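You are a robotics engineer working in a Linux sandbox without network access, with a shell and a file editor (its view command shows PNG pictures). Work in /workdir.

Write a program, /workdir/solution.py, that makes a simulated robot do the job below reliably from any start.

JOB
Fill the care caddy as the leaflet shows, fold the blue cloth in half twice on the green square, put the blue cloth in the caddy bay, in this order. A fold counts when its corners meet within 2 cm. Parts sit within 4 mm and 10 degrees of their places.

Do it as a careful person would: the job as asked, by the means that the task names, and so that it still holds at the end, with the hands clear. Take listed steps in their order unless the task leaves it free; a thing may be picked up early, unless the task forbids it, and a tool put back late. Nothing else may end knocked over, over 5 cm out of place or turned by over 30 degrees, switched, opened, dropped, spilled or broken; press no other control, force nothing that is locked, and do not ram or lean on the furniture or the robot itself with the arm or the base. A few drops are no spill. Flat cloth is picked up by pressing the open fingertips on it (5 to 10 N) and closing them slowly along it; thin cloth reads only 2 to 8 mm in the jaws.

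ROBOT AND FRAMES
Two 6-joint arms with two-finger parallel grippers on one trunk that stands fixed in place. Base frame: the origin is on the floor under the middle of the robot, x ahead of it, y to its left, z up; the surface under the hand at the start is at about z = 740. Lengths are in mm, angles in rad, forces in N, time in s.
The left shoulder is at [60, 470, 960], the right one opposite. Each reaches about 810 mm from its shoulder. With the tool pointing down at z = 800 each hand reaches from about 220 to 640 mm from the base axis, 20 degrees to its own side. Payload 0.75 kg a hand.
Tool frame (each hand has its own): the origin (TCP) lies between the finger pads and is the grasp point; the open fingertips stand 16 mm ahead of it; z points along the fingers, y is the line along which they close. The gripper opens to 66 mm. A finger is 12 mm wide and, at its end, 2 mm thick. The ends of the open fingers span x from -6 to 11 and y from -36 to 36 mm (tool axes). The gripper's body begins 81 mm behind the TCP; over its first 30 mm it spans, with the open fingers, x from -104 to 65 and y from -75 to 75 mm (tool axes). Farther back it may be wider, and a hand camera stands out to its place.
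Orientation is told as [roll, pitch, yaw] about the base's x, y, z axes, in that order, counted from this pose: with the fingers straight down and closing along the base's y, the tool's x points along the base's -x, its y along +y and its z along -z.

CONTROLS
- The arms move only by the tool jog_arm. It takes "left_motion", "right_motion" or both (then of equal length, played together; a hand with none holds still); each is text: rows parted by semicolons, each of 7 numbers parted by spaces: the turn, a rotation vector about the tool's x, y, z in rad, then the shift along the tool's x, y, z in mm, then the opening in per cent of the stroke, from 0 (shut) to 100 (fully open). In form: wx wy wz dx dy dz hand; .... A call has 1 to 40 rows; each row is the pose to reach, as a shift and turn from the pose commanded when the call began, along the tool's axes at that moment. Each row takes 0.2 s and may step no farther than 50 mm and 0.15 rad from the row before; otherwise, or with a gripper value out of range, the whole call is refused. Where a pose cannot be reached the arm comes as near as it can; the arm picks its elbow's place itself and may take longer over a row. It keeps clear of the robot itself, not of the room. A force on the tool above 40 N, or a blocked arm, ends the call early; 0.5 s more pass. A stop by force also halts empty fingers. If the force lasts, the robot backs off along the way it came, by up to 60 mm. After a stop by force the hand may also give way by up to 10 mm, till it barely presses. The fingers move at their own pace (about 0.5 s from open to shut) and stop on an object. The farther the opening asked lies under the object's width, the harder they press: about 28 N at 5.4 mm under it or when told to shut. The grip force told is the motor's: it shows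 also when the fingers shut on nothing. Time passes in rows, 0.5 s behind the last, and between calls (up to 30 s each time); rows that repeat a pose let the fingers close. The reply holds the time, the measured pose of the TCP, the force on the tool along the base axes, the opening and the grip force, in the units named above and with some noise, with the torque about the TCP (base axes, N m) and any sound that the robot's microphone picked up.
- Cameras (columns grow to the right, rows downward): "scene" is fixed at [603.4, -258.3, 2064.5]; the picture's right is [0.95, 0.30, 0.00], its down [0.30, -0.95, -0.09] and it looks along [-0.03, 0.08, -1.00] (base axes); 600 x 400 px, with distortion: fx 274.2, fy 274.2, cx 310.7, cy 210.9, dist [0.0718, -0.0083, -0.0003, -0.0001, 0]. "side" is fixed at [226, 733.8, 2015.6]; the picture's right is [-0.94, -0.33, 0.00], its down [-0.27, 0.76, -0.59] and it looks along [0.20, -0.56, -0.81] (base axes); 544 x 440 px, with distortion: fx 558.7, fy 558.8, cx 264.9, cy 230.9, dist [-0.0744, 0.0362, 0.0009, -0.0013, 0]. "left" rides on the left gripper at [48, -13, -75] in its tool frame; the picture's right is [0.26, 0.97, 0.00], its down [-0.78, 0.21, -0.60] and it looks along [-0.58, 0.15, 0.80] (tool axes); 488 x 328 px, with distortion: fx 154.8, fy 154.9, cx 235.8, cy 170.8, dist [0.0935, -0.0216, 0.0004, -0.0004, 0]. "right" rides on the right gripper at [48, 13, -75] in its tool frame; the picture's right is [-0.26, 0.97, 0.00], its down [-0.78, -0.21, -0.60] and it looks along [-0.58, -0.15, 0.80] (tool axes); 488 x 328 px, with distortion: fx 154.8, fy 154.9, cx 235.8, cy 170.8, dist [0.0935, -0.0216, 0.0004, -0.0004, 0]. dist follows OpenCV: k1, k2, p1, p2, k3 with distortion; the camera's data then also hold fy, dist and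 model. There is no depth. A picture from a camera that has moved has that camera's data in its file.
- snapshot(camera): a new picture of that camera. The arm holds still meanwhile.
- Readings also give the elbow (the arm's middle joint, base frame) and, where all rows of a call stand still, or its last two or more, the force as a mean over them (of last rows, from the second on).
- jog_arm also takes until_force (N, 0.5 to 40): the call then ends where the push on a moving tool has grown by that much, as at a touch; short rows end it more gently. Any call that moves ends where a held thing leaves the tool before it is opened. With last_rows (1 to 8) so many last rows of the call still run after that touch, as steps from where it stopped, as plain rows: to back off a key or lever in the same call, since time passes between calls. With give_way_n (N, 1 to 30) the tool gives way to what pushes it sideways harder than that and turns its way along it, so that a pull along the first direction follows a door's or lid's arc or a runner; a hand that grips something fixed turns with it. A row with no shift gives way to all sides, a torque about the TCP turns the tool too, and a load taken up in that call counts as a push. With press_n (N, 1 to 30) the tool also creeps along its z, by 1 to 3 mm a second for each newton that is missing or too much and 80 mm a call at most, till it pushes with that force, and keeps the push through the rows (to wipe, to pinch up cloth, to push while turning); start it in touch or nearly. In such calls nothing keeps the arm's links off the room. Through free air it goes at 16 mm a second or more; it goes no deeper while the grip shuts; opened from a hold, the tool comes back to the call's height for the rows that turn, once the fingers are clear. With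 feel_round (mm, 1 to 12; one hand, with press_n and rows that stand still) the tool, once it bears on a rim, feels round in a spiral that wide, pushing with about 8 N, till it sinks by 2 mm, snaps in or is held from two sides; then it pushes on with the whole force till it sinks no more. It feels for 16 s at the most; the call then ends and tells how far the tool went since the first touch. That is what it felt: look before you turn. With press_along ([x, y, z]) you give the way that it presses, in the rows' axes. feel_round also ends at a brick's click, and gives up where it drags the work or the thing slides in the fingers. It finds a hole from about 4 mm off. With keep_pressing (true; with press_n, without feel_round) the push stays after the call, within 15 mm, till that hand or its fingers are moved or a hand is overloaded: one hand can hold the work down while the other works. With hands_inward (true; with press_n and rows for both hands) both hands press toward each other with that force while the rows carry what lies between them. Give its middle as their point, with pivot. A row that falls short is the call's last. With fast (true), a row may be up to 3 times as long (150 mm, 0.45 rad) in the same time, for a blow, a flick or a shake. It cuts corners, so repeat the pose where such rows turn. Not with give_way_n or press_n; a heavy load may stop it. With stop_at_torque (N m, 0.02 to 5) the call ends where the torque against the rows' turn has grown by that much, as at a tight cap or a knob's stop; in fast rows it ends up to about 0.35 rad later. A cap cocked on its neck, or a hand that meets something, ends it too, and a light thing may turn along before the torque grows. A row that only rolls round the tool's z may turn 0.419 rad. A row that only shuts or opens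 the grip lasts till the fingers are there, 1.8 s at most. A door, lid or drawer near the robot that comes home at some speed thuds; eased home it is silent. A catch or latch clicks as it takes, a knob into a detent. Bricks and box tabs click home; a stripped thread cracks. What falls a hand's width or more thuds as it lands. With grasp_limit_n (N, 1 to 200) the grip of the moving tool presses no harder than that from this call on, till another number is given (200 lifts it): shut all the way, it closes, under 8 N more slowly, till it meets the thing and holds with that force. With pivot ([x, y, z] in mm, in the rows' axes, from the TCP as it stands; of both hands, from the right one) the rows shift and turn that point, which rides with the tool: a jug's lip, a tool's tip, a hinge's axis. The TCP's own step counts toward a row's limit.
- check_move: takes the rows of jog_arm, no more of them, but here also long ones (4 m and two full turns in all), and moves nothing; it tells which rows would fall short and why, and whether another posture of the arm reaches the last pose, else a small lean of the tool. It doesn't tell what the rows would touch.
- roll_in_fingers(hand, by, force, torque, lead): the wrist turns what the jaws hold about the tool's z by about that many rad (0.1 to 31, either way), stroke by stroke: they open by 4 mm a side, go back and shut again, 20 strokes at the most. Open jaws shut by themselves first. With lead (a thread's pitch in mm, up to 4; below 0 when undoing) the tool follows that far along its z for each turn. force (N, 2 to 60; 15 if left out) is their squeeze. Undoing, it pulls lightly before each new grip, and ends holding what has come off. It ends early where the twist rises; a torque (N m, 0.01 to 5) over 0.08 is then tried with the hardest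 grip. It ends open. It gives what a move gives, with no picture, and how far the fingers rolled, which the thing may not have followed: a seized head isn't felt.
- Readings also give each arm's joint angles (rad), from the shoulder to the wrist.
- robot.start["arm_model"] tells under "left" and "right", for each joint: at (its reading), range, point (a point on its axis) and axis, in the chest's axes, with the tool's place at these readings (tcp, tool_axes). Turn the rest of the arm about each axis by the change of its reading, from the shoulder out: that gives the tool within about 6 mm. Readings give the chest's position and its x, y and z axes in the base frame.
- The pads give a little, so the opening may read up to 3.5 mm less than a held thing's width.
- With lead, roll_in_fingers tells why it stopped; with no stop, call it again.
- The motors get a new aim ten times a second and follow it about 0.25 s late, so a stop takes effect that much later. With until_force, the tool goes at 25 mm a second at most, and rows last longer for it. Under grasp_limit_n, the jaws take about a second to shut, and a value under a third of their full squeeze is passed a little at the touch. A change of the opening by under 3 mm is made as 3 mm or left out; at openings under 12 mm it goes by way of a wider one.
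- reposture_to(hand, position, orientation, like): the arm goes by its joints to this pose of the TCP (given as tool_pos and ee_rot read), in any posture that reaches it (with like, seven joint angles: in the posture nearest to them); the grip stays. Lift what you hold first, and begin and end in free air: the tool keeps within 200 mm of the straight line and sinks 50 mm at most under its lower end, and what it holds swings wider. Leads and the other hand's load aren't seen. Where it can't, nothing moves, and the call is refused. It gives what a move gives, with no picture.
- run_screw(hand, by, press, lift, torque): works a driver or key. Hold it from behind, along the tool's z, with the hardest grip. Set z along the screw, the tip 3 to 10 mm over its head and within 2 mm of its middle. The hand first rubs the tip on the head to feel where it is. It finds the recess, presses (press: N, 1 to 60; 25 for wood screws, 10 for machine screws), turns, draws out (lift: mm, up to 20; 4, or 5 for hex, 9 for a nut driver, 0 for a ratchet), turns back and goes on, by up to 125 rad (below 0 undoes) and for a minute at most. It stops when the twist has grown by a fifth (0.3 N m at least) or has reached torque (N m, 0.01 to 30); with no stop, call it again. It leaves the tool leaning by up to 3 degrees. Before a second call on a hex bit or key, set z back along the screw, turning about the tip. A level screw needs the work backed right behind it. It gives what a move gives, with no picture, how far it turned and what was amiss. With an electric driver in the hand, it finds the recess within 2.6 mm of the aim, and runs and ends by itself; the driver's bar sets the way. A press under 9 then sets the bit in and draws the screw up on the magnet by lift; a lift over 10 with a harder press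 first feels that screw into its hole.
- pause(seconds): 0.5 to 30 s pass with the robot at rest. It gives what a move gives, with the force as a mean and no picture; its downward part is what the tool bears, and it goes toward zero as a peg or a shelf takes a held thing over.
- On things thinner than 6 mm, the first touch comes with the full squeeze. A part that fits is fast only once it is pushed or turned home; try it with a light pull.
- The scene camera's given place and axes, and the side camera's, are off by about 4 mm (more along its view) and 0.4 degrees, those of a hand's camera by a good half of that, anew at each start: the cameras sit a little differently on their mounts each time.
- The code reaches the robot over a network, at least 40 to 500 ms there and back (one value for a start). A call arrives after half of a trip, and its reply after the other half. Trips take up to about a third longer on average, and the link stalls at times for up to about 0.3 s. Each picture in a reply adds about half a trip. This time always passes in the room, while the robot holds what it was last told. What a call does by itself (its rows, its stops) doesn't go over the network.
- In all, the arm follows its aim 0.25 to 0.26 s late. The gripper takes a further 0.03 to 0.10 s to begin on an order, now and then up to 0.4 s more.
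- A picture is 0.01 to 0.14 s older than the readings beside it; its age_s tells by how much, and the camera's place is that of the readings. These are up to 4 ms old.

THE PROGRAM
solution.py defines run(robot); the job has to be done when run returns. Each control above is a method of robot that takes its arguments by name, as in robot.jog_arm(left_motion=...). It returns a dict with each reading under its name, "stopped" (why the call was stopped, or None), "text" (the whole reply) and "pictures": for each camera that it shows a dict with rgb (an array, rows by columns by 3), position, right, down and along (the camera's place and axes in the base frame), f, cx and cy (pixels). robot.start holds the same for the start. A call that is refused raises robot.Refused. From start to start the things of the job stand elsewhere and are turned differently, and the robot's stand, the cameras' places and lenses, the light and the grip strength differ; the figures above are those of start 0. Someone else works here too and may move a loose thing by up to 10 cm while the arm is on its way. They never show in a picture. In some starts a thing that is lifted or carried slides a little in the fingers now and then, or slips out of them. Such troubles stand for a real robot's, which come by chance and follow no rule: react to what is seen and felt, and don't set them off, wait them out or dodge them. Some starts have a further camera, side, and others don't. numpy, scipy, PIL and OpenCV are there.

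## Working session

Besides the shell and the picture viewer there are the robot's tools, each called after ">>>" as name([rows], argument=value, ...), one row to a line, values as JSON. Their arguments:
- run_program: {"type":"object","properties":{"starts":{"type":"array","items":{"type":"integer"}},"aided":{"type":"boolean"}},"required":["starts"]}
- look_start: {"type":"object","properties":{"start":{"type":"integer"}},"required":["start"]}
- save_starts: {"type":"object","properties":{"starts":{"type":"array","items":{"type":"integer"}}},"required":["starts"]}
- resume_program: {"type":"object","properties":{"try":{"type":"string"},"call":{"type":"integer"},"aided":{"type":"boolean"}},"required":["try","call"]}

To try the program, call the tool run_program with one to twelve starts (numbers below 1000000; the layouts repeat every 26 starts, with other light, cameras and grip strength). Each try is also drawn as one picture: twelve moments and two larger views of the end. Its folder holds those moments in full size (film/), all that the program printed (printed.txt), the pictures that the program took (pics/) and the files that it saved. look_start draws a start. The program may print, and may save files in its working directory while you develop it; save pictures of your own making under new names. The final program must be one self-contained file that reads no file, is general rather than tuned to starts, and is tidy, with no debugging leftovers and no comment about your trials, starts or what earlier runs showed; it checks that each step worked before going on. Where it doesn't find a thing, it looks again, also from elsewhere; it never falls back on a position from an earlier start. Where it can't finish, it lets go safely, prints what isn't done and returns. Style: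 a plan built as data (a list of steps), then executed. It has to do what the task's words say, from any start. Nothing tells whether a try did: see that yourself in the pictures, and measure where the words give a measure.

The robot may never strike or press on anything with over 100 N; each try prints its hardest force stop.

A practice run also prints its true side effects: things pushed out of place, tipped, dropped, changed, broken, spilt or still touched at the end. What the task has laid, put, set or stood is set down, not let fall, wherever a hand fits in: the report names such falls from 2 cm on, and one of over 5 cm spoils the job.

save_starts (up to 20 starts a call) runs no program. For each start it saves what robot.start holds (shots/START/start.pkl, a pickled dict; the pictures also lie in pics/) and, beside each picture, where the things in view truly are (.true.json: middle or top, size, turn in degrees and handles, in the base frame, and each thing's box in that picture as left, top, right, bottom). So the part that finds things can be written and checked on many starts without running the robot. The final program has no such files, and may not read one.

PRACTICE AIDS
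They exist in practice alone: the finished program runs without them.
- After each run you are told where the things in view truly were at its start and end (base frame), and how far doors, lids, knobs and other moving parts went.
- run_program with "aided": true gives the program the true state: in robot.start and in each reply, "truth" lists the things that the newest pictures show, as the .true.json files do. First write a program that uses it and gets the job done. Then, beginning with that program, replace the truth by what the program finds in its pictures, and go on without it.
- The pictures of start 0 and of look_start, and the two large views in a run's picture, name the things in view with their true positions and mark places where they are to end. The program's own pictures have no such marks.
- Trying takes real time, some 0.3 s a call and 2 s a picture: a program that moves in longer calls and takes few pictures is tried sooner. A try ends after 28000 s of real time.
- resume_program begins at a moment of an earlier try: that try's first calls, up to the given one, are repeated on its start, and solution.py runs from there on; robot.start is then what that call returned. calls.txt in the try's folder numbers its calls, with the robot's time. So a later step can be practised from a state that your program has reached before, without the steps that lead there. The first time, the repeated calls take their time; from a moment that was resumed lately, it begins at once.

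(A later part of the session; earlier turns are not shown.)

```bash
cd /workdir; cat src/25_gripper.py src/30_picture.py src/40_calibration.py
```

```text
# ---------------------------------------------------------------- the gripper's shape and what it must keep off

FINGERTIP = 16.0
FINGER_SECTIONS = np.array([      # in the tool frame: z, least x, greatest x, inner face, outer face
    (FINGERTIP, -5, 9, 0, 3), (-28, -18, 23, 2, 15), (-40, -23, 29, 3, 25), (-56, -25, 29, 4, 26),
    (-60, -19, 22, 4, 25), (-81, -19, 22, 4, 23)], float)


def finger_corners(width, side):
    """The four corners of each cross-section of one finger."""
    return np.array([[(x, side * (width / 2 + y), z) for x in (low, high) for y in (inner, outer)]
                     for z, low, high, inner, outer in FINGER_SECTIONS])


def finger_mask(picture):
    """Where the fingers hide the room from their hand's camera."""
    mask = np.zeros(picture.size, np.uint8)
    for side in (-1, 1):
        sections = picture.pixels(apply(picture.tool, finger_corners(picture.width, side)))
        for pair in zip(sections, sections[1:]):
            cv2.fillConvexPoly(mask, cv2.convexHull(np.vstack(pair).round().astype(np.int32)), 255)
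    return cv2.dilate(mask, np.ones((5, 5), np.uint8))


def box_points(*ranges, spacing=16):
    axes = [np.linspace(low, high, int((high - low) / spacing) + 2) for low, high in ranges]
    points = np.stack(np.meshgrid(*axes), -1).reshape(-1, 3)
    return points[np.any((points == points.min(0)) | (points == points.max(0)), 1)]


HAND_POINTS = np.vstack([box_points((-25, 27), (-75, 75), (-102, -81)),                 # rail
                         box_points((-40, 25), (-30, 30), (-200, -102), spacing=30),    # motor and wrist
                         box_points((40, 65), (-24, 24), (-95, -70)),                   # camera
                         box_points((-108, -55), (-22, 22), (-140, -95), spacing=22)])  # bracket


def finger_points(width):
    """Points on the outer faces and the edges of both fingers."""
    points = []
    for side in (-1, 1):
        corners = finger_corners(width, side)
        corners = np.concatenate([corners, corners[:, 1::2].mean(1, keepdims=True)], 1)
        for first, second in zip(corners, corners[1:]):
            points += list(np.linspace(first, second, int((first[0, 2] - second[0, 2]) / 8) + 1, endpoint=False))
    return np.vstack(points)


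@dataclass
class Block:
    """A box to keep off, or with round set an upright cylinder in its frame."""
    frame: np.ndarray
    half: tuple
    round: bool = False

    def distance(self, points):
        local = np.abs(apply(inverse(self.frame), points))
        if self.round:
            local = np.stack([np.hypot(local[..., 0], local[..., 1]), local[..., 2]], -1)
        beyond = local - self.half
        return np.linalg.norm(np.maximum(beyond, 0), axis=-1) + np.minimum(beyond.max(-1), 0)


def clearance(points, blocks):
    return min(float(block.distance(points).min()) for block in blocks)


ROBOT_BLOCKS = [Block(pose([0, 0, 600]), (195, 700, 250)),
                *(Block(pose([60, y, 900]), (125, 130), round=True) for y in (470, -470))]


# ---------------------------------------------------------------- pictures

def camera_pose(data):
    u, _, vt = np.linalg.svd(np.array([data["right"], data["down"], data["along"]], float).T)
    return pose(data["position"], u @ vt)


def white_of(rgb):
    """How a camera renders the light grey of the table, judged from the pale things in one picture."""
    pixels = rgb.reshape(-1, 3)[::5].astype(np.float32)
    bright, dim = pixels.max(1), pixels.min(1)
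    pale = (bright - dim < 0.25 * bright) & (bright < 253)
    if pale.sum() < 200:
        return np.full(3, max(np.percentile(bright, 90), 60), np.float32)
    cast = np.median(pixels[pale & (dim >= np.percentile(dim[pale], 75))], 0)
    return np.float32(cast / cast.mean() * max(np.percentile(dim, 94), 120))


class Picture:
    """A picture with its camera, scaled to make the table white; one from a hand follows its arm's calibration."""

    def __init__(self, data, arm=None):
        self.focal = np.array([data["f"], data.get("fy", data["f"])], float)
        self.centre = np.array([data["cx"], data["cy"]], float) - 0.5
        self.dist = np.array(data.get("dist", np.zeros(5)), float)
        self.camera = camera_pose(data)
        self.arm = arm
        self.raw = data["rgb"]
        self.size = self.raw.shape[:2]
        if arm:
            self.reading, self.joints, self.width = self.camera @ inverse(arm.mount), arm.joints, arm.width
            self.update()
        else:
            self.hidden, self.rgb = np.zeros(self.size, np.uint8), self.raw / white_of(self.raw)

    def update(self):
        self.tool = self.arm.corrected(self.reading, self.joints)
        self.camera = self.tool @ self.arm.true_mount()
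        self.hidden, self.rgb = finger_mask(self), self.raw / self.arm.white

    @property
    def eye(self):
        return self.camera[:3, 3]

    def pixels(self, points, camera=None):
        local = apply(inverse(self.camera if camera is None else camera), points)
        flat = local[..., :2] / np.maximum(local[..., 2:], 1e-3)
        x, y = flat[..., 0], flat[..., 1]
        k1, k2, p1, p2, k3 = self.dist
        r2 = np.minimum(x * x + y * y, 3.6)
        gain = 1 + r2 * (k1 + r2 * (k2 + r2 * k3))
        bent = np.stack([x * gain + 2 * p1 * x * y + p2 * (r2 + 2 * x * x),
                         y * gain + p1 * (r2 + 2 * y * y) + 2 * p2 * x * y], -1)
        return np.clip(bent * self.focal + self.centre, -5000, 5000)

    def rays(self, pixels):
        flat = (np.asarray(pixels, float).reshape(-1, 2) - self.centre) / self.focal
        flat = cv2.undistortPointsIter(flat[:, None], np.eye(3), self.dist, None, None, (3, 30, 1e-9))[:, 0]
        return unit(np.c_[flat, np.ones(len(flat))] @ self.camera[:3, :3].T)

    def on_plane(self, pixels, z):
        rays = self.rays(pixels)
        return self.eye + rays * (z - self.eye[2]) / np.minimum(rays[:, 2:], -1e-3)

    def sample(self, layer, pixels, outside=0.0):
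        flat = pixels.reshape(-1, 2).astype(np.float32)
        count = len(flat)
        flat = np.resize(flat, (count // 1024 + 1, 1024, 2))
        values = cv2.remap(layer, flat, None, cv2.INTER_LINEAR, borderValue=(outside,) * 4)
        return values.reshape(-1, *layer.shape[2:])[:count].reshape(pixels.shape[:-1] + layer.shape[2:])

    def shows(self, pixels):
        return self.sample(self.hidden, pixels, 255) == 0

    def find_edges(self, edges, reach):
        """Look across each expected edge for the place where its colour signal falls off."""
        at = self.pixels(edges.points)
        along = self.pixels(edges.points + 0.1 * edges.tangents) - at
        across = unit(np.c_[-along[:, 1], along[:, 0]])
        across *= np.sign(np.sum(across * (self.pixels(edges.points + 0.1 * edges.normals) - at), 1))[:, None]
        steps = np.arange(-reach - 1.5, reach + 1.51, 0.25)
        probes = at[:, None] + across[:, None] * steps[:, None]
        signal = np.einsum("nsc,nc->ns", self.sample(self.rgb, probes), edges.colours[:, :3])
        signal = np.maximum(signal + edges.colours[:, 3:], -0.03)
        fall = ndimage.gaussian_filter1d(signal[:, :-8] - signal[:, 8:], 1.5, axis=1)
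        steps, rows = steps[4:-4], np.arange(len(at))
        peaks = np.zeros(fall.shape, bool)
        peaks[:, 1:-1] = (fall[:, 1:-1] >= fall[:, :-2]) & (fall[:, 1:-1] > fall[:, 2:])
        best = np.argmax(fall * peaks * np.exp(-0.5 * (steps / reach) ** 2), 1).clip(1, len(steps) - 2)
        before, peak, after = (fall[rows, best + k] for k in (-1, 0, 1))
        offset = steps[best] + 0.25 * np.clip(0.5 * (before - after) / np.minimum(before - 2 * peak + after, -1e-6), -1, 1)
        visible = self.shows(probes[:, ::3]).all(1)
        return EdgeHits(at + across * offset[:, None], across, visible, visible & peaks[rows, best] & (peak > 0.035))


@dataclass
class Edges:
    """Points on expected edges; each one's colour signal is higher behind its normal than ahead of it."""
    points: np.ndarray
    tangents: np.ndarray
    normals: np.ndarray
    colours: np.ndarray

    @staticmethod
    def of(points, tangents, normals, colour):
        shape = np.shape(points)
        return Edges(*(np.broadcast_to(np.asarray(a, float), shape) for a in (points, tangents, normals)),
                     np.tile(SIGNALS[colour], (shape[0], 1)))

    @staticmethod
    def join(parts):
        return Edges(*(np.vstack(arrays) for arrays in zip(*(vars(part).values() for part in parts))))

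    def moved(self, frame):
        axes = frame[:3, :3].T
        return Edges(apply(frame, self.points), self.tangents @ axes, self.normals @ axes, self.colours)

    def only(self, chosen):
        return Edges(*(array[chosen] for array in vars(self).values()))


@dataclass
class EdgeHits:
    pixels: np.ndarray
    across: np.ndarray
    visible: np.ndarray
    found: np.ndarray

    def misses(self, pixels):
        return np.sum((pixels - self.pixels) * self.across, 1)[self.found]


SIGNALS = {                       # weights of red, green, blue and one that make a colour stand out from the table
    "red": (1.0, -0.6, -0.4, 0), "yellow": (0.5, 0.5, -1.0, 0), "purple": (0.6, -1.1, 0.5, 0),
    "orange": (1.0, 0.0, -1.0, 0), "green": (-1.0, 1.3, -0.3, 0), "blue": (-0.6, -0.4, 1.0, 0),
    "dark": (-0.33, -0.34, -0.33, 1), "light": (0.33, 0.34, 0.33, 0),
}


def signal_of(rgb, colour):
    return rgb @ np.float32(SIGNALS[colour][:3]) + SIGNALS[colour][3]


def rim(centre, radius, colour, count=24):
    around = circle(count)
    return Edges.of(np.asarray(centre) + radius * around, np.cross(UP, around), around, colour)


def rectangle(half_x, half_y, colour, spacing):
    sides = []
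    for normal, depth, half in (((1, 0, 0), half_x, half_y), ((-1, 0, 0), half_x, half_y),
                                ((0, 1, 0), half_y, half_x), ((0, -1, 0), half_y, half_x)):
        tangent = np.cross(UP, normal)
        places = np.arange(-half + spacing / 2, half, spacing)[:, None]
        sides.append(Edges.of(depth * np.array(normal) + places * tangent, tangent, normal, colour))
    return Edges.join(sides)


# ---------------------------------------------------------------- caddy, green square and calibration

CADDY_HALF = (95.0, 150.0)        # in the caddy's frame the bay lies towards -y, the pockets towards +y
HOLES = {"tub": (45.0, 117.8, 23.5), "bottle": (-45.0, 117.8, 17.25),           # x, y, radius
         "red": (60.0, 61.2, 11.25), "yellow": (0.0, 61.2, 11.25), "purple": (-60.0, 61.2, 11.25)}
RING_COLOURS = ("red", "yellow", "purple")
RING_RADIUS = 16.0
BAY_CENTRE, BAY_HALF = np.array([0.0, -55.0, 0.0]), 90.0
SQUARE_HALF = 300.0
SQUARE_EDGES = rectangle(SQUARE_HALF, SQUARE_HALF, "green", 15)


def caddy_edges(caddy, eye, holes=HOLES):
    """The caddy's edges in its own frame, without those whose near wall would blur them."""
    parts = []
    for name, (x, y, radius) in ((name, HOLES[name]) for name in holes):
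        if name in RING_COLOURS:
            hole = rim((x, y, 0), radius, name)
            parts += [rim((x, y, 0), RING_RADIUS, name),
                      Edges(hole.points, hole.tangents, -hole.normals, hole.colours)]
        else:
            parts.append(rim((x, y, 0), radius, "dark", 32))
    outline = rectangle(*CADDY_HALF, "dark", 10)
    facing = np.sum((apply(inverse(caddy), eye) - outline.points) * outline.normals, 1) > 0
    return Edges.join(parts + [outline.only(~facing)])


def leaflet_block(caddy):
    """The room behind the caddy, where the leaflet leans."""
    foot = caddy @ pose([CADDY_HALF[0] + 20, -100, TABLE - DECK], turn([0, np.radians(27), 0]))
    return Block(foot @ pose([100, 0, 150]), (100, 380, 150))


def table_grid(x_range, y_range, step, z):
    x, y = np.meshgrid(np.arange(*x_range, step), np.arange(*y_range, step), indexing="ij")
    return np.stack([x, y, np.full(x.shape, z)], -1)


def find_caddy(picture):
    """The caddy's pose from its three coloured rings, with a score, as this picture alone shows it."""
    step = 2.0
    grid = table_grid((200, 900), (-300, 550), step, DECK)
    pixels = picture.pixels(grid)
    rgb = picture.sample(picture.rgb, pixels) * picture.shows(pixels)[..., None]
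    distance = np.hypot(*np.mgrid[-12:13, -12:13]) * step
    on, inside, outside = (np.float32(m / m.sum()) for m in
                           (abs(distance - 13.6) < 2.6, distance < 7, abs(distance - 22) < 2.5))
    dark = np.clip((0.85 - cv2.filter2D(rgb.min(2), -1, outside)) * 4, 0, 1)
    peaks = {}
    for colour in RING_COLOURS:
        signal = signal_of(rgb, colour).clip(0)
        ring, core, surround = (cv2.filter2D(signal, -1, kernel) for kernel in (on, inside, outside))
        score = (ring - np.maximum(core, surround)) * dark
        found = np.argwhere((score == ndimage.maximum_filter(score, 9)) & (score > 0.015))
        peaks[colour] = sorted(((score[i, j], *grid[i, j]) for i, j in found), reverse=True)[:6]
    best = 0.0, None
    for triple in itertools.product(*peaks.values()):
        scores, (red, yellow, purple) = np.array(triple)[:, 0], np.array(triple)[:, 1:]
        score = np.prod(scores) ** (1 / 3)
        if 95 < norm(red - purple) < 150 and norm(yellow - (red + purple) / 2) < 6 and score > best[0]:
            yaw = np.radians(bearing(red - purple))
            centre = yellow - turn([0, 0, yaw]) @ [*HOLES["yellow"][:2], 0]
            best = score, (flat_pose(*centre[:2], yaw, DECK), picture.pixels(np.array([red, yellow, purple])))
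    return best


def find_square(pictures):
    """The green square's pose: where a square of its size covers most green and is rimmed by least."""
    step = 5.0
    grid = table_grid((0, 1200), (-1300, 200), step, TABLE)
    green = np.zeros(grid.shape[:2], np.float32)
    for picture in pictures:
        pixels = picture.pixels(grid)
        rgb = picture.sample(picture.rgb, pixels)
        seen = picture.shows(pixels) & (rgb.max(2) > 0.3) & (signal_of(rgb, "blue") < 0.15)
        green += np.where(signal_of(rgb, "green") > 0.18 * rgb.max(2), 1, -1) * seen
    offsets = np.stack(np.mgrid[-88:89, -88:89], -1) * step
    best = 0.0, None
    for yaw in np.radians(np.arange(-44, 45, 2)):
        kernel = np.float32(np.abs(offsets @ turn([0, 0, yaw])[:2, :2]).max(2) < SQUARE_HALF)
        score = cv2.filter2D(green, -1, kernel / kernel.sum(), borderType=cv2.BORDER_CONSTANT)
        if score.max() > best[0]:
            best = score.max(), flat_pose(*grid.reshape(-1, 3)[score.argmax(), :2], yaw)
    return best[1] if best[0] > 0.4 else None


ERROR_SCALE = np.r_[np.radians([2, 1, 1, 5, 3, 3]), 5, 5, 1.0, 2.5, 2.5, 2.5, np.radians([0.25] * 3)]


class Calibration:
    """Finds the errors of both arms' readings together with the places of the caddy and the square."""

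    def __init__(self, arms, caddy, square):
        self.arms, self.guesses = arms, (caddy, square)
        self.pictures, self.rings = [], []
        self.values = np.zeros(15 * len(arms) + 6)

    def unpack(self, values):
        errors = {arm: values[15 * k:15 * k + 15] * ERROR_SCALE for k, arm in enumerate(self.arms)}
        marks = [guess @ flat_pose(15 * x, 15 * y, 0.04 * yaw, 0)
                 for guess, (x, y, yaw) in zip(self.guesses, values[-6:].reshape(2, 3))]
        return errors, marks

    def add(self, picture):
        """Take in a picture; its rings, where they show, give the first rough correction."""
        self.pictures.append(picture)
        score, found = find_caddy(picture)
        if score > 0.06 and norm(found[0][:3, 3] - self.guesses[0][:3, 3]) < 120:
            centres = [[*HOLES[colour][:2], 0] for colour in RING_COLOURS]
            self.rings.append((picture, 0, centres, lambda at: 3 * (at - found[1]).ravel()))
            self.solve(self.rings, 3.0)

    def refine(self, reaches=(30, 20, 14, 10, 7, 5, 3.5, 2.5, 1.5)):
        """Fit the edges from coarse to fine; returns for each arm the share of visible edge points that fit."""
        for reach in reaches:
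            terms, fitting = [], {arm: [] for arm in self.arms}
            for picture in self.pictures:
                caddy, square = self.unpack(self.values)[1]
                marks = [(1, square, SQUARE_EDGES)]
                if reach < 15:
                    marks.append((0, caddy, caddy_edges(caddy, picture.eye, HOLES if reach < 6 else ())))
                for index, mark, edges in marks:
                    edges = edges.only(np.linalg.norm(apply(mark, edges.points) - picture.eye, axis=1) < 650)
                    if len(edges.points):
                        hits = picture.find_edges(edges.moved(mark), reach)
                        terms.append((picture, index, edges.points, hits.misses))
                        good = np.sum(np.abs(hits.misses(picture.pixels(apply(mark, edges.points)))) < 0.8)
                        fitting[picture.arm].append((good, hits.visible.sum()))
            self.solve(terms + self.rings * (reach > 3), reach / 4, rounds=2)
        return {arm: good / max(visible, 1) for arm in self.arms for good, visible in [np.sum(fitting[arm], 0)]}

    def balance(self):
        """Take each camera's white from the table beside the caddy."""
        points = apply(self.caddy, table_grid((-220, -110), (-120, 150), 8, TABLE - DECK).reshape(-1, 3))
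        for arm in self.arms:
            seen = np.vstack([p.sample(p.raw, p.pixels(points))[p.shows(p.pixels(points))]
                              for p in self.pictures if p.arm is arm]).astype(np.float32)
            if len(seen) > 200:
                arm.white = np.median(seen[seen.min(1) >= np.percentile(seen.min(1), 50)], 0)
        for picture in self.pictures:
            picture.update()

    def solve(self, terms, tolerance, rounds=3):
        def misses(values):
            errors, marks = self.unpack(values)
            cameras = {p: p.arm.corrected(p.reading, p.joints, errors[p.arm]) @ p.arm.true_mount(errors[p.arm])
                       for p in {term[0] for term in terms}}
            return np.concatenate([measure(picture.pixels(apply(marks[index], points), cameras[picture]))
                                   for picture, index, points, measure in terms])

        for _ in range(rounds):
            miss = misses(self.values)
            slopes = np.array([misses(self.values + 1e-3 * step) - miss for step in np.eye(len(self.values))]).T / 1e-3
            weights = 1 / (1 + (miss / (tolerance + np.median(np.abs(miss)))) ** 2) / max(tolerance, 1) ** 2
            normal = slopes.T @ (weights[:, None] * slopes) + np.eye(len(self.values))
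            self.values = self.values - np.linalg.solve(normal, slopes.T @ (weights * miss) + self.values)
        errors, (self.caddy, self.square) = self.unpack(self.values)
        for arm in self.arms:
            arm.errors = errors[arm]
        for picture in self.pictures:
            picture.update()


TRAVEL = TABLE + 170              # at this height of the tool everything on the table is passed over


def viewpoints(arm, target, count, blocks):
    """Poses, as unlike as can be, from which the hand's camera looks down on the target past the fingers."""
    options = []
    for swing, tilt, spin, gaze, height in itertools.product(
            (-25, 0, 25), (-20, -5, 10, 25, 40), range(-120, 121, 30), (5, 28), (TRAVEL, TRAVEL + 70)):
        tool = tool_pose((0, 0, 0), arm.heading_to(target) + swing, tilt, spin)
        sight = tool[:3, :3] @ turn([0, -np.radians(gaze), 0])[:, 2]
        eye = apply(tool, arm.mount[:3, 3])
        tool = shifted(tool, target - (target[2] - height - eye[2]) / min(sight[2], -0.01) * sight - eye)
        joints = arm.joints_for(tool)
        if (sight[2] < -0.6 and tool[0, 3] > 290 and arm.slack(tool) > 5 and abs(joints[3]) < 1.25
                and clearance(apply(tool, np.vstack([HAND_POINTS, [0, 0, FINGERTIP]])), blocks) > 45):
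            options.append((joints * [4, 2, 2, 2, 1.5, 1], tool))
    chosen = sorted(options, key=lambda option: abs(option[0][3]) + abs(option[0][5]))[:1]
    while 0 < len(chosen) < min(count, len(options)):
        chosen.append(max(options, key=lambda option: min(norm(option[0] - c[0]) for c in chosen)))
    return [tool for _, tool in sorted(chosen, key=lambda option: option[0][5])]


def park(arm):
    """Lift the hand and take it aside, out of the other's way."""
    rise(arm)
    heading = 0 if arm.name == "left" else -25
    arm.swing(tool_pose(arm.shoulder + 290 * level(heading) + [0, 0, 40], heading))


def rise(arm, height=TRAVEL):
    if arm.tool[2, 3] < height - 15:
        arm.lift(height)


def calibrate(robot, left, right):
    """Look at the caddy and the square from many sides until the arms' errors are known."""
    pictures = [Picture(data, {"left": left, "right": right}.get(name))
                for name, data in robot.start["pictures"].items()]
    park(right)
    caddy = square = None
    for y in (200, 50, 350, -50, None):
        score, found = max(map(find_caddy, pictures), key=lambda result: result[0])
        caddy = found[0] if score > 0.08 else None
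        square = find_square(pictures)
        if y is None or (caddy is not None and square is not None):
            break
        left.swing(tool_pose([380, y, TRAVEL + 70], -20))
        pictures += [left.look(), right.look(), Picture(robot.snapshot(camera="scene")["pictures"]["scene"])]
    if caddy is None or square is None:
        raise Trouble("the caddy or the green square is not to be seen")
    calibration = Calibration((left, right), caddy, square)
    holes = apply(caddy, [0, 80, 0])
    corners = sorted(apply(square, [(x, y, 0) for x in (-260, 260) for y in (-260, 260)]),
                     key=lambda corner: corner[0])[:2]
    for arm, targets in ((left, [(holes, 7)]), (right, [(apply(caddy, [0, 20, 0]), 4)] + [(corner, 3) for corner in corners])):
        for target, count in targets:
            for tool in viewpoints(arm, target, count, ROBOT_BLOCKS + [leaflet_block(caddy)]):
                arm.swing(tool)
                calibration.add(arm.look())
        park(arm)
    calibration.balance()
    shares = calibration.refine()
    print(f"calibrated on {len(calibration.pictures)} pictures;",
          ", ".join(f"{share:.0%} of the {arm.name} camera's edges fit" for arm, share in shares.items()))
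    calibration.rings = []
    return calibration
```

```bash
cd /workdir; cat dev/clothlib.py dev/wrap.py dev/view.py; cat exp/cloth11.py
```

```text
from dev.view import *
import pickle
class Lab:
    def __init__(s,robot,ck=None):
        s.robot=robot; s.shots=[]
        if ck:
            s.L,s.R,s.cal,s.off=robot.restore(ck)
            s.L.robot=s.R.robot=robot; s.off=(s.cal.square[:3,3]-robot.truth['green square']['top'])*[1,1,0]
        else:
            s.L,s.R=Arm(robot,'left'),Arm(robot,'right'); s.cal=calibrate(robot,s.L,s.R)
            s.off=(s.cal.caddy[:3,3]-robot.truth['care caddy']['centre'])*[1,1,0]
            s.ck('calibrated')
        sq=s.cal.square[:3,3]; s.centre=np.array([max(sq[0]-140,440),min(sq[1]+135,-470),TABLE])
    def ck(s,name): s.robot.checkpoint((s.L,s.R,s.cal,s.off),name)
    def corners(s,tag,look=True,at=None):
        R=s.R
        if look:
            at=s.centre if at is None else at
            R.opening=66; R.swing(tool_pose([at[0]-30,at[1],1060],0,-5)); p=R.look()
        else: s.robot.snapshot(camera='scene')
        t=s.robot.truth['blue cloth']; c=np.array(t['own_corners'])+s.off
        print(tag,(c-s.centre).round().astype(int).tolist(),'top',t['top_z'],'open',t.get('lies_open'))
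        if look:
            xr,yr=(at[0]-190,at[0]+190),(at[1]-190,at[1]+190); im=top(p,xr,yr,1.3)
            for k,q in enumerate(c): cv2.circle(im,top_px(q,xr,yr,1.3),3,(0,0,255),1); label(im,k,tuple(np.add(top_px(q,xr,yr,1.3),5).tolist()))
            s.shots.append((tag,p,im,c))
        return c
    def snap(s,tag):
        p=s.R.look(); s.shots.append((tag,p,cv2.resize(bgr(p)[:,70:400],(293,293),interpolation=cv2.INTER_AREA),np.array(s.robot.truth['blue cloth']['own_corners'])+s.off))
    def best(s,p,closing):
        return min([tool_pose(p,closing-90+k,0) for k in(0,180)],key=lambda T:abs(s.R.joints_for(T)[5]))
    def touch(s,p,closing,opening,force=7):
        R=s.R; T=s.best([p[0],p[1],TABLE+FINGERTIP+9],closing)
        R.opening=opening; R.swing(shifted(T,[0,0,50])); R.line(T,80); R.settle(T,3,.3,tries=3)
        z0=R.tool[2,3]; R.set_opening(opening,12,press_n=force)
        s.info='z %.1f %.1f tilt %.1f'%(z0,R.tool[2,3],np.degrees(R.tool[2,1]))
        return T
    def pinch(s,p,closing,opening=36,force=7,rows=10):
        R=s.R; T=s.touch(p,closing,opening,force); R.set_opening(0,rows,press_n=force)
        print('  pinch',s.info,'w',R.width,'xy',R.tool[:2,3]-T[:2,3]); return T
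    def release(s,opening=25):
        R=s.R; print('  release at',R.tool[:3,3]-s.centre,'w',R.width); R.set_opening(opening,3); R.lift(810,80)
    def slide(s,p,q,closing,opening,turn_by=0,force=5,speed=60):
        R=s.R; T=s.touch(p,closing,opening,force); S=R.tool
        G=pose([q[0],q[1],S[2,3]],turn([0,0,np.radians(turn_by)])@T[:3,:3])
        R.line(G,speed,press_n=force); print('  slide',s.info,'miss',R.tool[:3,3]-G[:3,3],R.force); R.lift(810,80)
    def carry(s,q,height=1.0,end=8,turn_by=0,lean=0):
        R=s.R; S=R.tool; d=(q-S[:3,3])*[1,1,0]; span=norm(d); ax=np.cross(unit(d),UP)
        def way(u):
            h=height*span/2*(1-abs(2*u-1)**1.4)+end*min(1,4*u)
            return pose(S[:3,3]+d*u+UP*h,turn(ax*np.radians(lean)*u)@turn([0,0,np.radians(turn_by)*u])@S[:3,:3])
        R.trace(way,80)
    def now(s):
        s.robot.snapshot(camera='right'); return np.array(s.robot.truth['blue cloth']['own_corners'])+s.off
    def show(s,c): return (c-s.centre).round().astype(int).tolist()
    def carry_steps(s,q,height,end=8,n=4,lean=0,power=1.4):
        R=s.R; S=R.tool; d=(q-S[:3,3])*[1,1,0]; ax=np.cross(unit(d),UP)
        def way(u): return pose(S[:3,3]+d*u+UP*(height*(1-abs(2*u-1)**power)+end*min(1,4*u)),turn(ax*np.radians(lean)*u)@S[:3,:3])
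        for k in range(n):
            R.trace(lambda u:way((k+u)/n),70); s.snap(f'carry {k}'); print('   ',(R.tool[:3,3]-s.centre).round(),R.width,s.show(s.shots[-1][3]))
    def inward(s,p,corner,r=45):
        g=table_grid((-r,r),(-r,r),2,0).reshape(-1,3); g=g[np.hypot(g[:,0],g[:,1])<r]; uv=p.pixels(g+corner*[1,1,0]+[0,0,TABLE+2])
        b=(signal_of(p.sample(p.rgb,uv),'blue')>.12)&p.shows(uv)
        return unit(g[b].mean(0))
    TIP=np.array([2,0,16.])
    def tip_pose(s,p,heading,lean=0,flip=None):
        Ts=[tool_pose((0,0,0),heading,lean,sp) for sp in(0,180)]; Ts=[shifted(T,p-apply(T,s.TIP)) for T in Ts]
        return Ts[flip] if flip is not None else min(Ts,key=lambda T:abs(s.R.joints_for(T)[5]))
    def tip(s): return apply(s.R.tool,s.TIP)
    def press(s,opening,rows,force): s.R.set_opening(opening,rows,press_n=force,press_along=[round(float(v),4) for v in -s.R.tool[2,:3]])
    def pinch2(s,p,heading,lean=0,opening=36,force=7,flip=None):
        """closing axis is across the heading"""
        R=s.R; T=s.tip_pose(np.r_[p[:2],TABLE+9+7*np.sin(np.radians(abs(lean)))],heading,lean,flip)
        R.opening=opening; R.swing(shifted(T,[0,0,45])); R.line(T,80); R.settle(T,2.5,.3,s.TIP,tries=3); z0=s.tip()[2]
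        s.press(opening,12,force); a=s.tip(); tilt=np.degrees(R.tool[2,1]); s.press(0,10,force)
        print('  pinch slack %.0f z %.1f %.1f tilt %.1f w %.1f'%(R.slack(T),z0,a[2],tilt,R.width),(a-p)[:2],(s.tip()-p)[:2]); return R.width>.8
    def sweep(s,pts,G,speed=70):
        """tip through the points, turning evenly to the axes of G"""
        R=s.R; S=R.tool; pts=np.array([s.tip(),*pts]); t=np.cumsum([0,*np.linalg.norm(np.diff(pts,axis=0),axis=1)]); t/=t[-1]
        def way(u):
            T=blend(S,G,u); return shifted(T,np.array([np.interp(u,t,x) for x in pts.T])-apply(T,s.TIP))
        R.trace(way,speed)
    def save(s):
        grid([label(im,t) for t,p,im,c in s.shots],s.cols if hasattr(s,'cols') else 5,'shots.png'); pickle.dump(s.shots,open('shots.pkl','wb'))
    def onto_square(s):
        c=s.corners('start',False)
        for k in range(2):
            order=np.argsort(c[:,1]); edge=c[order[:2]].mean(0); mid=c.mean(0); inward=unit((mid-edge)*[1,1,0])
            p=edge+40*inward; q=s.centre+[0,-100,0]
            if k and norm((p-q)[:2])<15 and abs(bearing(inward)-90)<12: break
            s.slide(p,q,bearing(inward)+90,60,90-bearing(inward)); c=s.corners('slid')
        return c
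def variant(first):
    import os
    return int(os.path.basename(os.getcwd())[:3])-first
def run_lab(f,ck=None):
    def run(robot):
        lab=Lab(robot,ck)
        try: f(lab)
        finally: lab.save()
    return run
def enh(im):
    l=cv2.cvtColor(im,cv2.COLOR_BGR2LAB).astype(np.float32); b=(im[...,0].astype(int)-im[...,1])>20
    if b.sum()>100:
        m=np.median(l[...,0][b]); l[...,0]=np.where(b,(l[...,0]-m)*4+140,l[...,0])
    return cv2.cvtColor(l.clip(0,255).astype(np.uint8),cv2.COLOR_LAB2BGR)
def _save(s): grid([label(enh(im),t) for t,p,im,c in s.shots],getattr(s,'cols',5),'shots.png'); pickle.dump(s.shots,open('shots.pkl','wb'))
Lab.save=_save
def flat(v): return unit(np.asarray(v,float)*[1,1,0])
def flip_over(s,p,in0,q,out1,W=46,height=110,low=8,sweep=60,tag='',via=None,lean=0,look=False):
    """pinch at p (closing along in0); material point p ends at q, in0 turned to out1"""
    R=s.R; tb=(bearing(out1)-bearing(in0)+180)%360-180
    best=min((0,1),key=lambda f:max(abs(R.joints_for(s.tip_pose(p,bearing(in0)+90,0,f))[5]),abs(R.joints_for(s.tip_pose(p,bearing(in0)+90,0,f))[5]+0*tb),abs(R.joints_for(s.tip_pose(q,bearing(out1)+90,0,f))[5])))
    if not s.pinch2(p,bearing(in0)+90,0,W,flip=best): s.release(W); return False
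    if look: s.snap(tag+' pinched')
    e=np.r_[(q-out1*W/2)[:2],TABLE+low]; G=s.tip_pose(e,bearing(out1)+90,0,best)
    a=s.tip(); mid=(a+e)/2 if via is None else via
    s.sweep([np.r_[mid[:2],TABLE+height],e+UP*4],shifted(G,UP*4)); R.settle(G,2,2,s.TIP,tries=2)
    s.snap(tag+' carried'); print('  carried w %.1f'%R.width,(s.tip()-e),s.show(s.shots[-1][3]))
    S=R.tool; S=shifted(S,UP*(e[2]-s.tip()[2])); n=8
    path=[R.joints_for(shifted(S,out1*sweep*(k+1)/n)) for k in range(n)]; lead=R.aim()-R.joints
    R.jog([j+lead for j in path],np.minimum(np.arange(1,n+1)*2*sweep/n,45)); print('  swept',s.tip()-e)
    R.lift(810,80); return True
def observer(s):
    L=s.L; eye=np.array([380,-130,930.]); best=None
    for tilt in(50,60,70,80):
        for y in(-230,-200,-170,-140,-100):
            T=tool_pose([330,y,900],-72,tilt,0)
            if L.slack(T)>0 and (best is None): best=T
    L.opening=66; L.swing(tool_pose([330,100,950],-50,30)); L.swing(best); s.obs=True; print('observer',best[:3,3])
def watch(s,tag):
    p=s.L.look(); u,v=p.pixels(s.centre+[0,0,20]).round().astype(int); im=cv2.getRectSubPix(bgr(p),(170,130),(float(u),float(v)))
    c=np.array(s.robot.truth['blue cloth']['own_corners'])+s.off; im=cv2.resize(im,None,fx=2.25,fy=2.25,interpolation=cv2.INTER_CUBIC)
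    s.shots.append((tag,p,im,c)); print('  ',tag,'tip',(s.tip()-s.centre).round(),'w',s.R.width,s.show(c)); return c
def stroke(s,a,b,h,opening=0,across=False,speed=70,first=None):
    R=s.R; d=flat(b-a); T=s.tip_pose(np.r_[a[:2],TABLE+h],bearing(d)+(0 if across else 90)); R.opening=opening
    R.swing(shifted(T,UP*45)); R.line(shifted(T,UP*((first or h)-h+2)-d*4),90); z0=s.tip()[2]-TABLE
    G=shifted(T,(b-a)*[1,1,0]); R.line(G,speed); z1=s.tip()[2]-TABLE; R.lift(805,120); c=s.now(); print('  stroke h %.0f: %.1f %.1f'%(h,z0,z1),s.show(c)); return c
def midfold(s,W=42,inset=24,apex=120,end=12,lean=40):
    R=s.R
    for t in range(3):
        c=s.now(); M=(c[3]+c[0])/2; F=(c[1]+c[2])/2; d=flat(F-M)
        f=min((0,1),key=lambda f:abs(R.joints_for(s.tip_pose(M,bearing(d)+90,0,f))[5]))
        if s.pinch2(M+inset*d,bearing(d)+90,0,W,flip=f): break
        s.release(W)
    a=s.tip(); c=s.now(); F=(c[1]+c[2])/2; e=np.r_[(F-d*(inset+W/2))[:2],TABLE+end]
    G=shifted(pose(axes=turn(np.cross(UP,d)*np.radians(lean)))@s.tip_pose(np.zeros(3),bearing(d)+90,0,f),e)
    s.sweep([np.r_[((a+e)/2)[:2],TABLE+apex],e],G); R.set_opening(30,1); R.lift(820,100)
def leaned(s,p,closing,d,lean,f):
    return shifted(pose(axes=turn(np.cross(UP,d)*np.radians(lean)))@s.tip_pose(np.zeros(3),closing+90,0,f),p)
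def pinch3(s,T,W,force=7,rows=10):
    R=s.R; R.opening=W; R.swing(shifted(T,[0,0,45])); R.line(T,80); R.settle(T,2.5,.3,s.TIP,tries=3); p=apply(T,s.TIP)
    s.press(W,10,force); a=s.tip(); s.press(0,rows,force); s.info='w %.1f drift %s'%(R.width,(s.tip()-p)[:2].round()); return R.width>.8
import pickle, time, sys, traceback, glob, os
import numpy as np
np.set_printoptions(linewidth=200,suppress=True,precision=1)
class Rec:
    def __init__(s,robot): s._r=robot; s.start=robot.start; s.Refused=robot.Refused; s.log=[]; s.base=0; s.truth={t['name']:t for t in robot.start.get('truth',[])}
    def __reduce__(s): return (dict,())
    def __getattr__(s,n):
        if n.startswith('_'): raise AttributeError(n)
        def call(**kw):
            r=getattr(s._r,n)(**kw); s.log.append((n,kw,r))
            for t in r.get('truth',[]) or []: s.truth[t['name']]=t
            extra=[l for l in r['text'].split('\n') if not l.startswith(('left_','right_','chest','clock','left joints','right joints','taken','stops so far'))]
            if extra or r['stopped']: print('   [%d]'%(s.base+len(s.log)),r['stopped'],extra)
            return r
        return call
    def checkpoint(s,state,name=''):
        import lib
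        n=s.base+len(s.log); print(f'== checkpoint {n} {name}')
        pickle.dump((n,state,s.truth,s.log[-1][2].get('clock')),open(f'ck_{n:04d}.pkl','wb'))
    def restore(s,path):
        s.base,state,s.truth,_=pickle.load(open(path,'rb')); return state
def recorded(f):
    def g(robot):
        r=Rec(robot); t=time.time()
        try: f(r)
        except Exception: traceback.print_exc(file=sys.stdout)
        finally: pickle.dump((r.start,r.log),open('log.pkl','wb')); print('calls %d wall %.0f cpu %.0f'%(len(r.log),time.time()-t,time.process_time()))
    return g
from lib import *
def bgr(p,gain=200,gam=.8): return (p.rgb[...,::-1].clip(0,9)**gam*gain).clip(0,255).astype(np.uint8).copy()
def grid(ims,cols,out='/workdir/v/a.png',sc=1):
    ims=[cv2.resize(i,None,fx=sc,fy=sc,interpolation=cv2.INTER_AREA if sc<1 else cv2.INTER_CUBIC) for i in ims]
    H=max(i.shape[0] for i in ims);W=max(i.shape[1] for i in ims)
    ims=[cv2.copyMakeBorder(i,0,H-i.shape[0]+2,0,W-i.shape[1]+2,0) for i in ims]
    while len(ims)%cols: ims.append(ims[0]*0)
    cv2.imwrite(out,np.vstack([np.hstack(ims[i:i+cols]) for i in range(0,len(ims),cols)]))
def label(im,t,at=(3,12)): cv2.putText(im,str(t),at,0,.42,(0,0,0),3); cv2.putText(im,str(t),at,0,.42,(0,255,255),1); return im
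def top(p,xr,yr,res=1.5,z=TABLE,gain=200):
    """view from above: x up, y to the left"""
    x,y=np.meshgrid(np.arange(xr[1],xr[0],-res),np.arange(yr[1],yr[0],-res),indexing='ij')
    uv=p.pixels(np.stack([x,y,x*0+z],-1)); im=p.sample(p.rgb,uv)*(0.3+0.7*p.shows(uv))[...,None]
    return (im[...,::-1].clip(0,9)**.8*gain).clip(0,255).astype(np.uint8).copy()
def top_px(P,xr,yr,res=1.5): return (int(round((yr[1]-P[1])/res)),int(round((xr[1]-P[0])/res)))
from dev.clothlib import *
# across, W, inset, lean0, lean1, end height
SETS=[[(0,46,35,0,0,12),(0,46,35,0,40,15),(0,56,22,0,0,12),(0,56,22,0,40,15)],
      [(1,40,32,0,40,15),(1,40,32,-30,45,15),(0,46,35,0,0,35),(0,46,14,0,30,15)]]
def main(s):
    R=s.R; s.cols=4; V=variant(24); ims=[]
    for k,(across,W,inset,l0,l1,h) in zip((3,2,1,0),SETS[V]):
        c=s.now(); d=s.inward(s.R.look(),c[k]) if 0 else flat(base.mean(0)-base[k]) if k!=3 else flat(c.mean(0)-c[k])
        if k==3: base=c
        cl=bearing(d)+90*across; p=np.r_[(c[k]+inset*d)[:2],TABLE+9+.1*abs(l0)]
        f=min((0,1),key=lambda f:abs(R.joints_for(leaned(s,p,cl,d,0,f))[5]))
        ok=pinch3(s,leaned(s,p,cl,d,l0,f),W); print(k,SETS[V][3-k],s.info)
        if not ok: s.release(W); continue
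        a=s.tip(); e=np.r_[(a+d*95)[:2],TABLE+h]; G=leaned(s,e,cl,d,l1,f)
        s.sweep([np.r_[((a+e)/2)[:2],TABLE+55],e],G); s.snap(f'{k} held'); t=s.tip(); rel=lambda q:np.round([(q-t)@d,(q-t)@np.cross(UP,d),q[2]-TABLE])
        c1=s.shots[-1][3]; R.set_opening(40,1); R.lift(830,80); c2=s.now(); print('   slack %.0f tip z %.0f held'%(R.slack(G),t[2]-TABLE),rel(c1[k]),'free',rel(c2[k]))
    s.corners('end')
run=run_lab(main,'/workdir/runs/008_start24/ck_0047.pkl')
```

```bash
cd /workdir; sed -n 75,161p sim/cloth.py; cat sim/fold.py sim/cma.py sim/o1.py
```

```text
        for di,dj in((1,1),(1,-1),(1,0),(0,1)):
            diag=di and dj
            for par in(0,1):
                for i in range(N):
                    for j in range(N):
                        if (i if di else j)%2==par and 0<=i+di<N and 0<=j+dj<N and (not diag or [1,(i+j)%2==0,dj>0,dj<0][p['mode']]): E.append((IDX[i,j],IDX[i+di,j+dj],CELL*np.hypot(di,dj),g:=.5*(sh/(1+sh) if diag else st/(1+st)),min(g,.5*(p['squash'] if diag else p['push'])*(dt/.0005)**2)))
            for par in(0,1,2):
                for i in range(N):
                    for j in range(N):
                        if (i if di else j)%3==par and min(i-di,j-dj,j+dj)>=0 and max(i+di,j+dj,j-dj)<N:
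                            B.append((IDX[i-di,j-dj],IDX[i,j],IDX[i+di,j+dj],k*p['twist']/4 if diag else k*(1-p['twist']/2),.25/CELL**2/(di*di+dj*dj)))
        for names,L in(('EA EB EL EK ED',E),('BA BB BC BK BL',B)):
            for n,col in zip(names.split(),zip(*L)): a[n][:len(L)]=col
        s.j.set(hard=p['hard'],nedge=len(E),nbend=len(B),fade=1-p['air']*dt,grav=[0,0,-9810*dt*dt],bdamp=p['bdamp']*dt/.0005,thick=2.,mu=p['mu'],mucc=p['mucc'],up=[0,0,1],plane=[1,1,0],ninner=10,nouter=round(s.frame/dt/10),cap=.5)
    def reset(s,x=None):
        s.a['X'][:]=0; s.a['X'][:,:3]=np.c_[UV,np.ones(V)] if x is None else x; s.a['P'][:]=s.a['X']; s.a['SIDE'][:]=0; s.unpin()
    def state(s): return s.a['X'].copy(),s.a['P'].copy(),s.a['SIDE'].astype(np.int8)
    def restore(s,st): s.a['X'][:],s.a['P'][:],s.a['SIDE'][:]=st; s.unpin()
    @property
    def x(s): return s.a['X'][:,:3].astype(float)
    def unpin(s): s.j.set(npin=0); s.n=0
    def pin(s,tris,bary,k=.5):
        n=s.n=len(tris); a=s.a; s.j.set(npin=n); tris=np.array(tris); bary=np.array(bary)
        a['PA'][:n],a['PB'][:n],a['PC'][:n]=tris.T; a['PW'][:n],a['PU'][:n],a['PQ'][:n]=bary.T; a['PK'][:n]=k/(bary**2).sum(1)
        at=(s.x[tris]*bary[...,None]).sum(1); a['PT'][:n,:3]=at; return at
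    def advance(s,targets=None):
        if s.n: s.a['PD'][:s.n,:3]=(targets-s.a['PT'][:s.n,:3])*(s.dt/s.frame)
        s.j('run')
    def wait(s,t):
        for _ in range(round(t/s.frame)): s.advance(s.a['PT'][:s.n,:3].copy())
    def under(s,p,reach=0.):
        """every layer under the point: (triangle, weights)"""
        P=s.x[TRI]; e1,e2,q=P[:,1,:2]-P[:,0,:2],P[:,2,:2]-P[:,0,:2],p[:2]-P[:,0,:2]; cr=lambda a,b:a[:,0]*b[:,1]-a[:,1]*b[:,0]
        det=cr(e1,e2)+1e-9; u,v=cr(q,e2)/det,cr(e1,q)/det; b=np.c_[1-u-v,u,v]
        return [(TRI[k],b[k]) for k in np.nonzero(b.min(1)>=0)[0]]
    def pinch(s,tip,W,t=.6):
        """tip: pose of the point between the fingertips (tool axes); both fingers stick to all layers under them"""
        hits=[];loc=[]
        for side in(-1,1):
            for x in(-5,0,5):
                h=s.under(tip[:3,3]+tip[:3,0]*x+tip[:3,1]*side*W/2); h.sort(key=lambda h:h[1]@s.x[h[0],2])
                for layer,hit in enumerate(h): hits.append(hit); loc.append((x,side,layer,len(h)))
        if not hits: return False
        loc=np.array(loc,float); at=s.pin(*zip(*hits),k=.1); layers=loc[:,3].max()
        end=tip[:3,3]+loc[:,:1]*tip[:3,0]*[1,1,0]+(loc[:,1]*(2+2*loc[:,2]))[:,None]*tip[:3,1]; end[:,2]=1.5+2*loc[:,2]
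        rel=(s.x-tip[:3,3])@tip[:3,:3]; mid=(abs(rel[:,1])<W/2-6)&(abs(rel[:,0])<40); n=round(t/s.frame)
        for k in range(n):
            if k<n/4: s.a['X'][mid,2]+=.06
            s.advance(at+(end-at)*(k+1)/n)
        rel=(s.x-tip[:3,3])@tip[:3,:3]; up=-rel[:,2]
        inside=np.nonzero((abs(rel[:,1])<9+2*layers)&(abs(rel[:,0])<9+.3*up)&(up>7))[0]
        hits+=[((i,i,i),(1.,0,0)) for i in inside]; at=s.pin(*zip(*hits),k=.1)
        s.local=(at-tip[:3,3])@tip[:3,:3]; s.local[len(loc):,1]=s.local[len(loc):,1].clip(-2*layers,2*layers); s.tip=tip
        s.move(lambda u:tip,.1); return True
    def press(s,tip,W):
        hits=[h for side in(-1,1) for x in(-5,5) for h in s.under(tip[:3,3]+tip[:3,0]*x+tip[:3,1]*side*W/2)]
        if not hits: return False
        at=s.pin(*zip(*hits),k=.1); at[:,2]=np.minimum(at[:,2],1+2*(len(hits)-1)//4); s.local=(at-tip[:3,3])@tip[:3,:3]; s.move(lambda u:tip,.2); return True
    def move(s,way,t,each=None):
        n=max(round(t/s.frame),1)
        for k in range(n):
            s.tip=way((k+1)/n); s.advance(s.local@s.tip[:3,:3].T+s.tip[:3,3] if s.n else None)
            if each: each(k/n)
    def through(s,poses,t=.2):
        """linear steps of the held points through these poses, t seconds each"""
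        s.frame,f=.05,s.frame; s.j.set(nouter=round(s.frame/s.dt/10)); n=max(round(t/s.frame),1)
        for P in poses:
            a=s.a['PT'][:s.n,:3].astype(float); b=s.local@P[:3,:3].T+P[:3,3]; s.tip=P
            for k in range(n): s.advance(a+(b-a)*(k+1)/n)
        s.frame=f; s.j.set(nouter=round(s.frame/s.dt/10))
    def release(s,t=.6): s.unpin(); s.wait(t)
    def corners(s): return s.x[CORNERS]
def draw(x,az=0,el=90,size=260,span=400,centre=(0,0,0),tip=None):
    """x up and y left when seen from above; the first top face is blue, the under face orange"""
    a,e=np.radians([az,el]); fw=np.array([np.cos(a)*np.cos(e),np.sin(a)*np.cos(e),-np.sin(e)]); rt=np.array([np.sin(a),-np.cos(a),0]); dn=np.cross(fw,rt)
    px=lambda p:((np.stack([(p-centre)@rt,(p-centre)@dn],-1)/span+.5)*size*16).astype(np.int32)
    im=np.full((size,size,3),(150,175,140),np.uint8); P=x[TRI]; n=np.cross(P[:,1]-P[:,0],P[:,2]-P[:,0]); n/=np.linalg.norm(n,axis=1)[:,None]+1e-9
    key=-(P.mean(1)@fw) if el<80 else P[:,:,2].mean(1)
    if el<80: key=key*.2+P[:,:,2].mean(1)
    edge=(abs(UV).max(1)>139)
    for k in np.argsort(key):
        f=n[k]@fw; sh=.45+.55*abs(n[k]@[.4,.3,.86]); col=np.array((235,160,90) if f<0 else (90,170,245))*sh
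        q=px(P[k]); cv2.fillConvexPoly(im,q,col.tolist(),cv2.LINE_8,4); m=edge[TRI[k]]
        if m.sum()==2 and abs(UV[TRI[k]][m][0]-UV[TRI[k]][m][1]).min()<1: cv2.line(im,*map(tuple,q[m].tolist()),(0,0,0),1,cv2.LINE_AA,4)
    for k,q in enumerate(px(x[CORNERS])//16): cv2.circle(im,tuple(q.tolist()),2,(0,0,255),-1); cv2.putText(im,str(k),tuple((q+3).tolist()),0,.35,(255,255,255),1)
    if tip is not None: cv2.line(im,*map(tuple,px(np.array([tip[:3,3],tip[:3,3]-60*tip[:3,2]])).tolist()),(30,30,30),2,cv2.LINE_AA,4)
    return im
"""cloth centred on the origin; the edge y=+140 is folded towards -y"""
import sys; sys.path.insert(0,'/workdir')
from sim.cloth import *
from sim.cma import cma
from lib import turn,pose,FINGERS_DOWN
from dev.view import grid,label
c=Cloth(); MIR=IDX[:,::-1].ravel()
def orient(yaw,roll,side=0):
    """yaw 0: closing along y; roll>0: the back of the tool leans towards -y; side>0: towards -x"""
    return turn(np.radians([roll,-side,0]))@turn([0,0,np.radians(yaw)])@FINGERS_DOWN
def pinch(x,y,yaw,W,roll=0,side=0):
    if not c.pinch(pose([x,y,0],orient(yaw,0)),W,.5): return False
    c.local=c.local@orient(yaw,0).T@orient(yaw,roll,side); c.at=np.array([x,y,0,yaw,roll,side],float); return True
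def go(w,speed=150):
    w=np.array(w,float); t=max(np.linalg.norm(w[:3]-c.at[:3])/speed,np.linalg.norm(w[3:]-c.at[3:])/45,.1); n=int(np.ceil(t/.15))
    c.through([pose(q[:3],orient(*q[3:])) for q in np.linspace(c.at,w,n+1)[1:]],.15); c.at=w
def gaps():
    k=c.corners(); return np.linalg.norm(k[2]-k[1]),np.linalg.norm(k[3]-k[0]),np.linalg.norm(c.x-c.x[MIR],axis=1).mean()
def pic(t='',tip=True,az=0,el=30): return label(draw(c.x,az,el,200,380,(0,0,30 if el<80 else 0),c.tip if tip else None),t)
import zlib
def randomise(z,amount=1):
    r=np.random.default_rng(zlib.crc32(np.asarray(z).tobytes())); n=r.standard_normal(6)*amount
    c.j.set(mu=.43*np.exp(.12*n[0]),mucc=.9*np.exp(.12*n[1])); k=c.j.get('nbend')
    if not hasattr(c,'bk'): c.bk=c.a['BK'][:k].copy()
    c.a['BK'][:k]=c.bk*np.exp(.25*n[2]); return r
def limit(w,most=45):
    w=np.array(w,float); w[2]=max(w[2],7); l=np.hypot(*w[4:]); w[4:]*=min(1,most/max(l,1e-6)); return w
def local_frame(i):
    """level directions of the two edges that leave corner i, inwards"""
    a,b=np.divmod(CORNERS[i],N); x=c.x; sa,sb=(1 if a==0 else -1),(1 if b==0 else -1)
    f=lambda v:v*[1,1,0]/np.linalg.norm(v[:2]); return f(x[IDX[a+3*sa,b]]-x[IDX[a,b]]),f(x[IDX[a,b+3*sb]]-x[IDX[a,b]])
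def deg(v): return np.degrees(np.arctan2(v[1],v[0]))
import numpy as np,multiprocessing as mp,time
def cma(f,x0,sigma,iters,lam=16,seed=0,show=5,pool=True,report=None):
    rng=np.random.default_rng(seed); n=len(x0); m=np.array(x0,float); mu=lam//2; w=np.log(mu+.5)-np.log(np.arange(1,mu+1)); w/=w.sum(); me=1/(w@w)
    cc=(4+me/n)/(n+4+2*me/n); cs=(me+2)/(n+me+5); c1=2/((n+1.3)**2+me); cm=min(1-c1,2*(me-2+1/me)/((n+2)**2+me)); ds=1+cs+2*max(0,np.sqrt((me-1)/(n+1))-1)
    C=np.eye(n); pc=np.zeros(n); ps=np.zeros(n); chi=np.sqrt(n)*(1-1/(4*n)); P=mp.Pool(2) if pool else None; t=time.time()
    for it in range(iters):
        e,B=np.linalg.eigh(C); D=np.sqrt(e.clip(1e-12)); Z=rng.standard_normal((lam,n)); Y=Z*D@B.T; X=m+sigma*Y
        F=np.array(P.map(f,list(X),1) if P else [f(x) for x in X]); o=np.argsort(F)[:mu]; y=w@Y[o]; m=m+sigma*y
        ps=(1-cs)*ps+np.sqrt(cs*(2-cs)*me)*B@(w@Z[o]); pc=(1-cc)*pc+np.sqrt(cc*(2-cc)*me)*y
        C=(1-c1-cm)*C+c1*np.outer(pc,pc)+cm*(Y[o].T*w)@Y[o]; sigma*=np.exp(cs/ds*(np.linalg.norm(ps)/chi-1))
        if show and(it%show==show-1): print(f'it {it+1} best {F.min():.1f} median {np.median(F):.1f} sigma {sigma:.2f} t {time.time()-t:.0f}',flush=True); report and report(m,X[o[0]])
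    if P: P.close()
    return m
from sim.fold import *
import pickle
which=sys.argv[1]
X0={'corner':[115,115,-45, 30,20,70,-30,0,0, 0,-60,70,0,0,0, 60,-110,50,30,20,0, 115,-115,20,45,30,0, 0],
    'quarter':[60,112,0, 40,40,90,0,20,0, 20,-30,110,0,30,0, 50,-90,60,0,30,0, 60,-110,20,0,30,0, 0]}[which]
S=np.array([25,15,30]+[45,45,35,35,20,20]*4+[.4])
def run(z,show=None):
    p=X0+S*z; r=randomise(z); c.reset(); a,b=np.minimum(p[:2]+r.normal(0,2,2),128); yaw=p[2]
    e=abs(np.sin(np.radians(yaw)))*23,abs(np.cos(np.radians(yaw)))*23; a=min(a,135-e[0]); b=min(b,135-e[1])
    pinch(a,b,yaw,46); speed=np.clip(140*np.exp(p[-1]),60,230)
    for w in p[3:-1].reshape(4,6):
        w=limit(w); w[:3]+=r.normal(0,2,3); go(w,speed)
        if show is not None: show.append(pic(az=20,el=45))
    c.release(); g=gaps()
    if show is not None: show.append(pic('%.0f %.0f %.0f'%g,0,el=90))
    return g[2]+.3*(g[0]+g[1])+max(0,c.at[2]-50)*.5+.02*z@z
def report(z,best):
    pickle.dump((z,best),open(f'sim/o1_{which}.pkl','wb')); p=X0+S*z; ims=[]
    print(p[:3].round(),[limit(w).round().astype(int).tolist() for w in p[3:-1].reshape(4,6)],round(140*np.exp(p[-1])),flush=True)
    run(z,ims); run(best,ims); grid(ims,5,f'v/{which}.png')
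if __name__=='__main__': cma(run,np.zeros(len(S)),1,int(sys.argv[2]),lam=24,show=20,pool=False,report=report)
```

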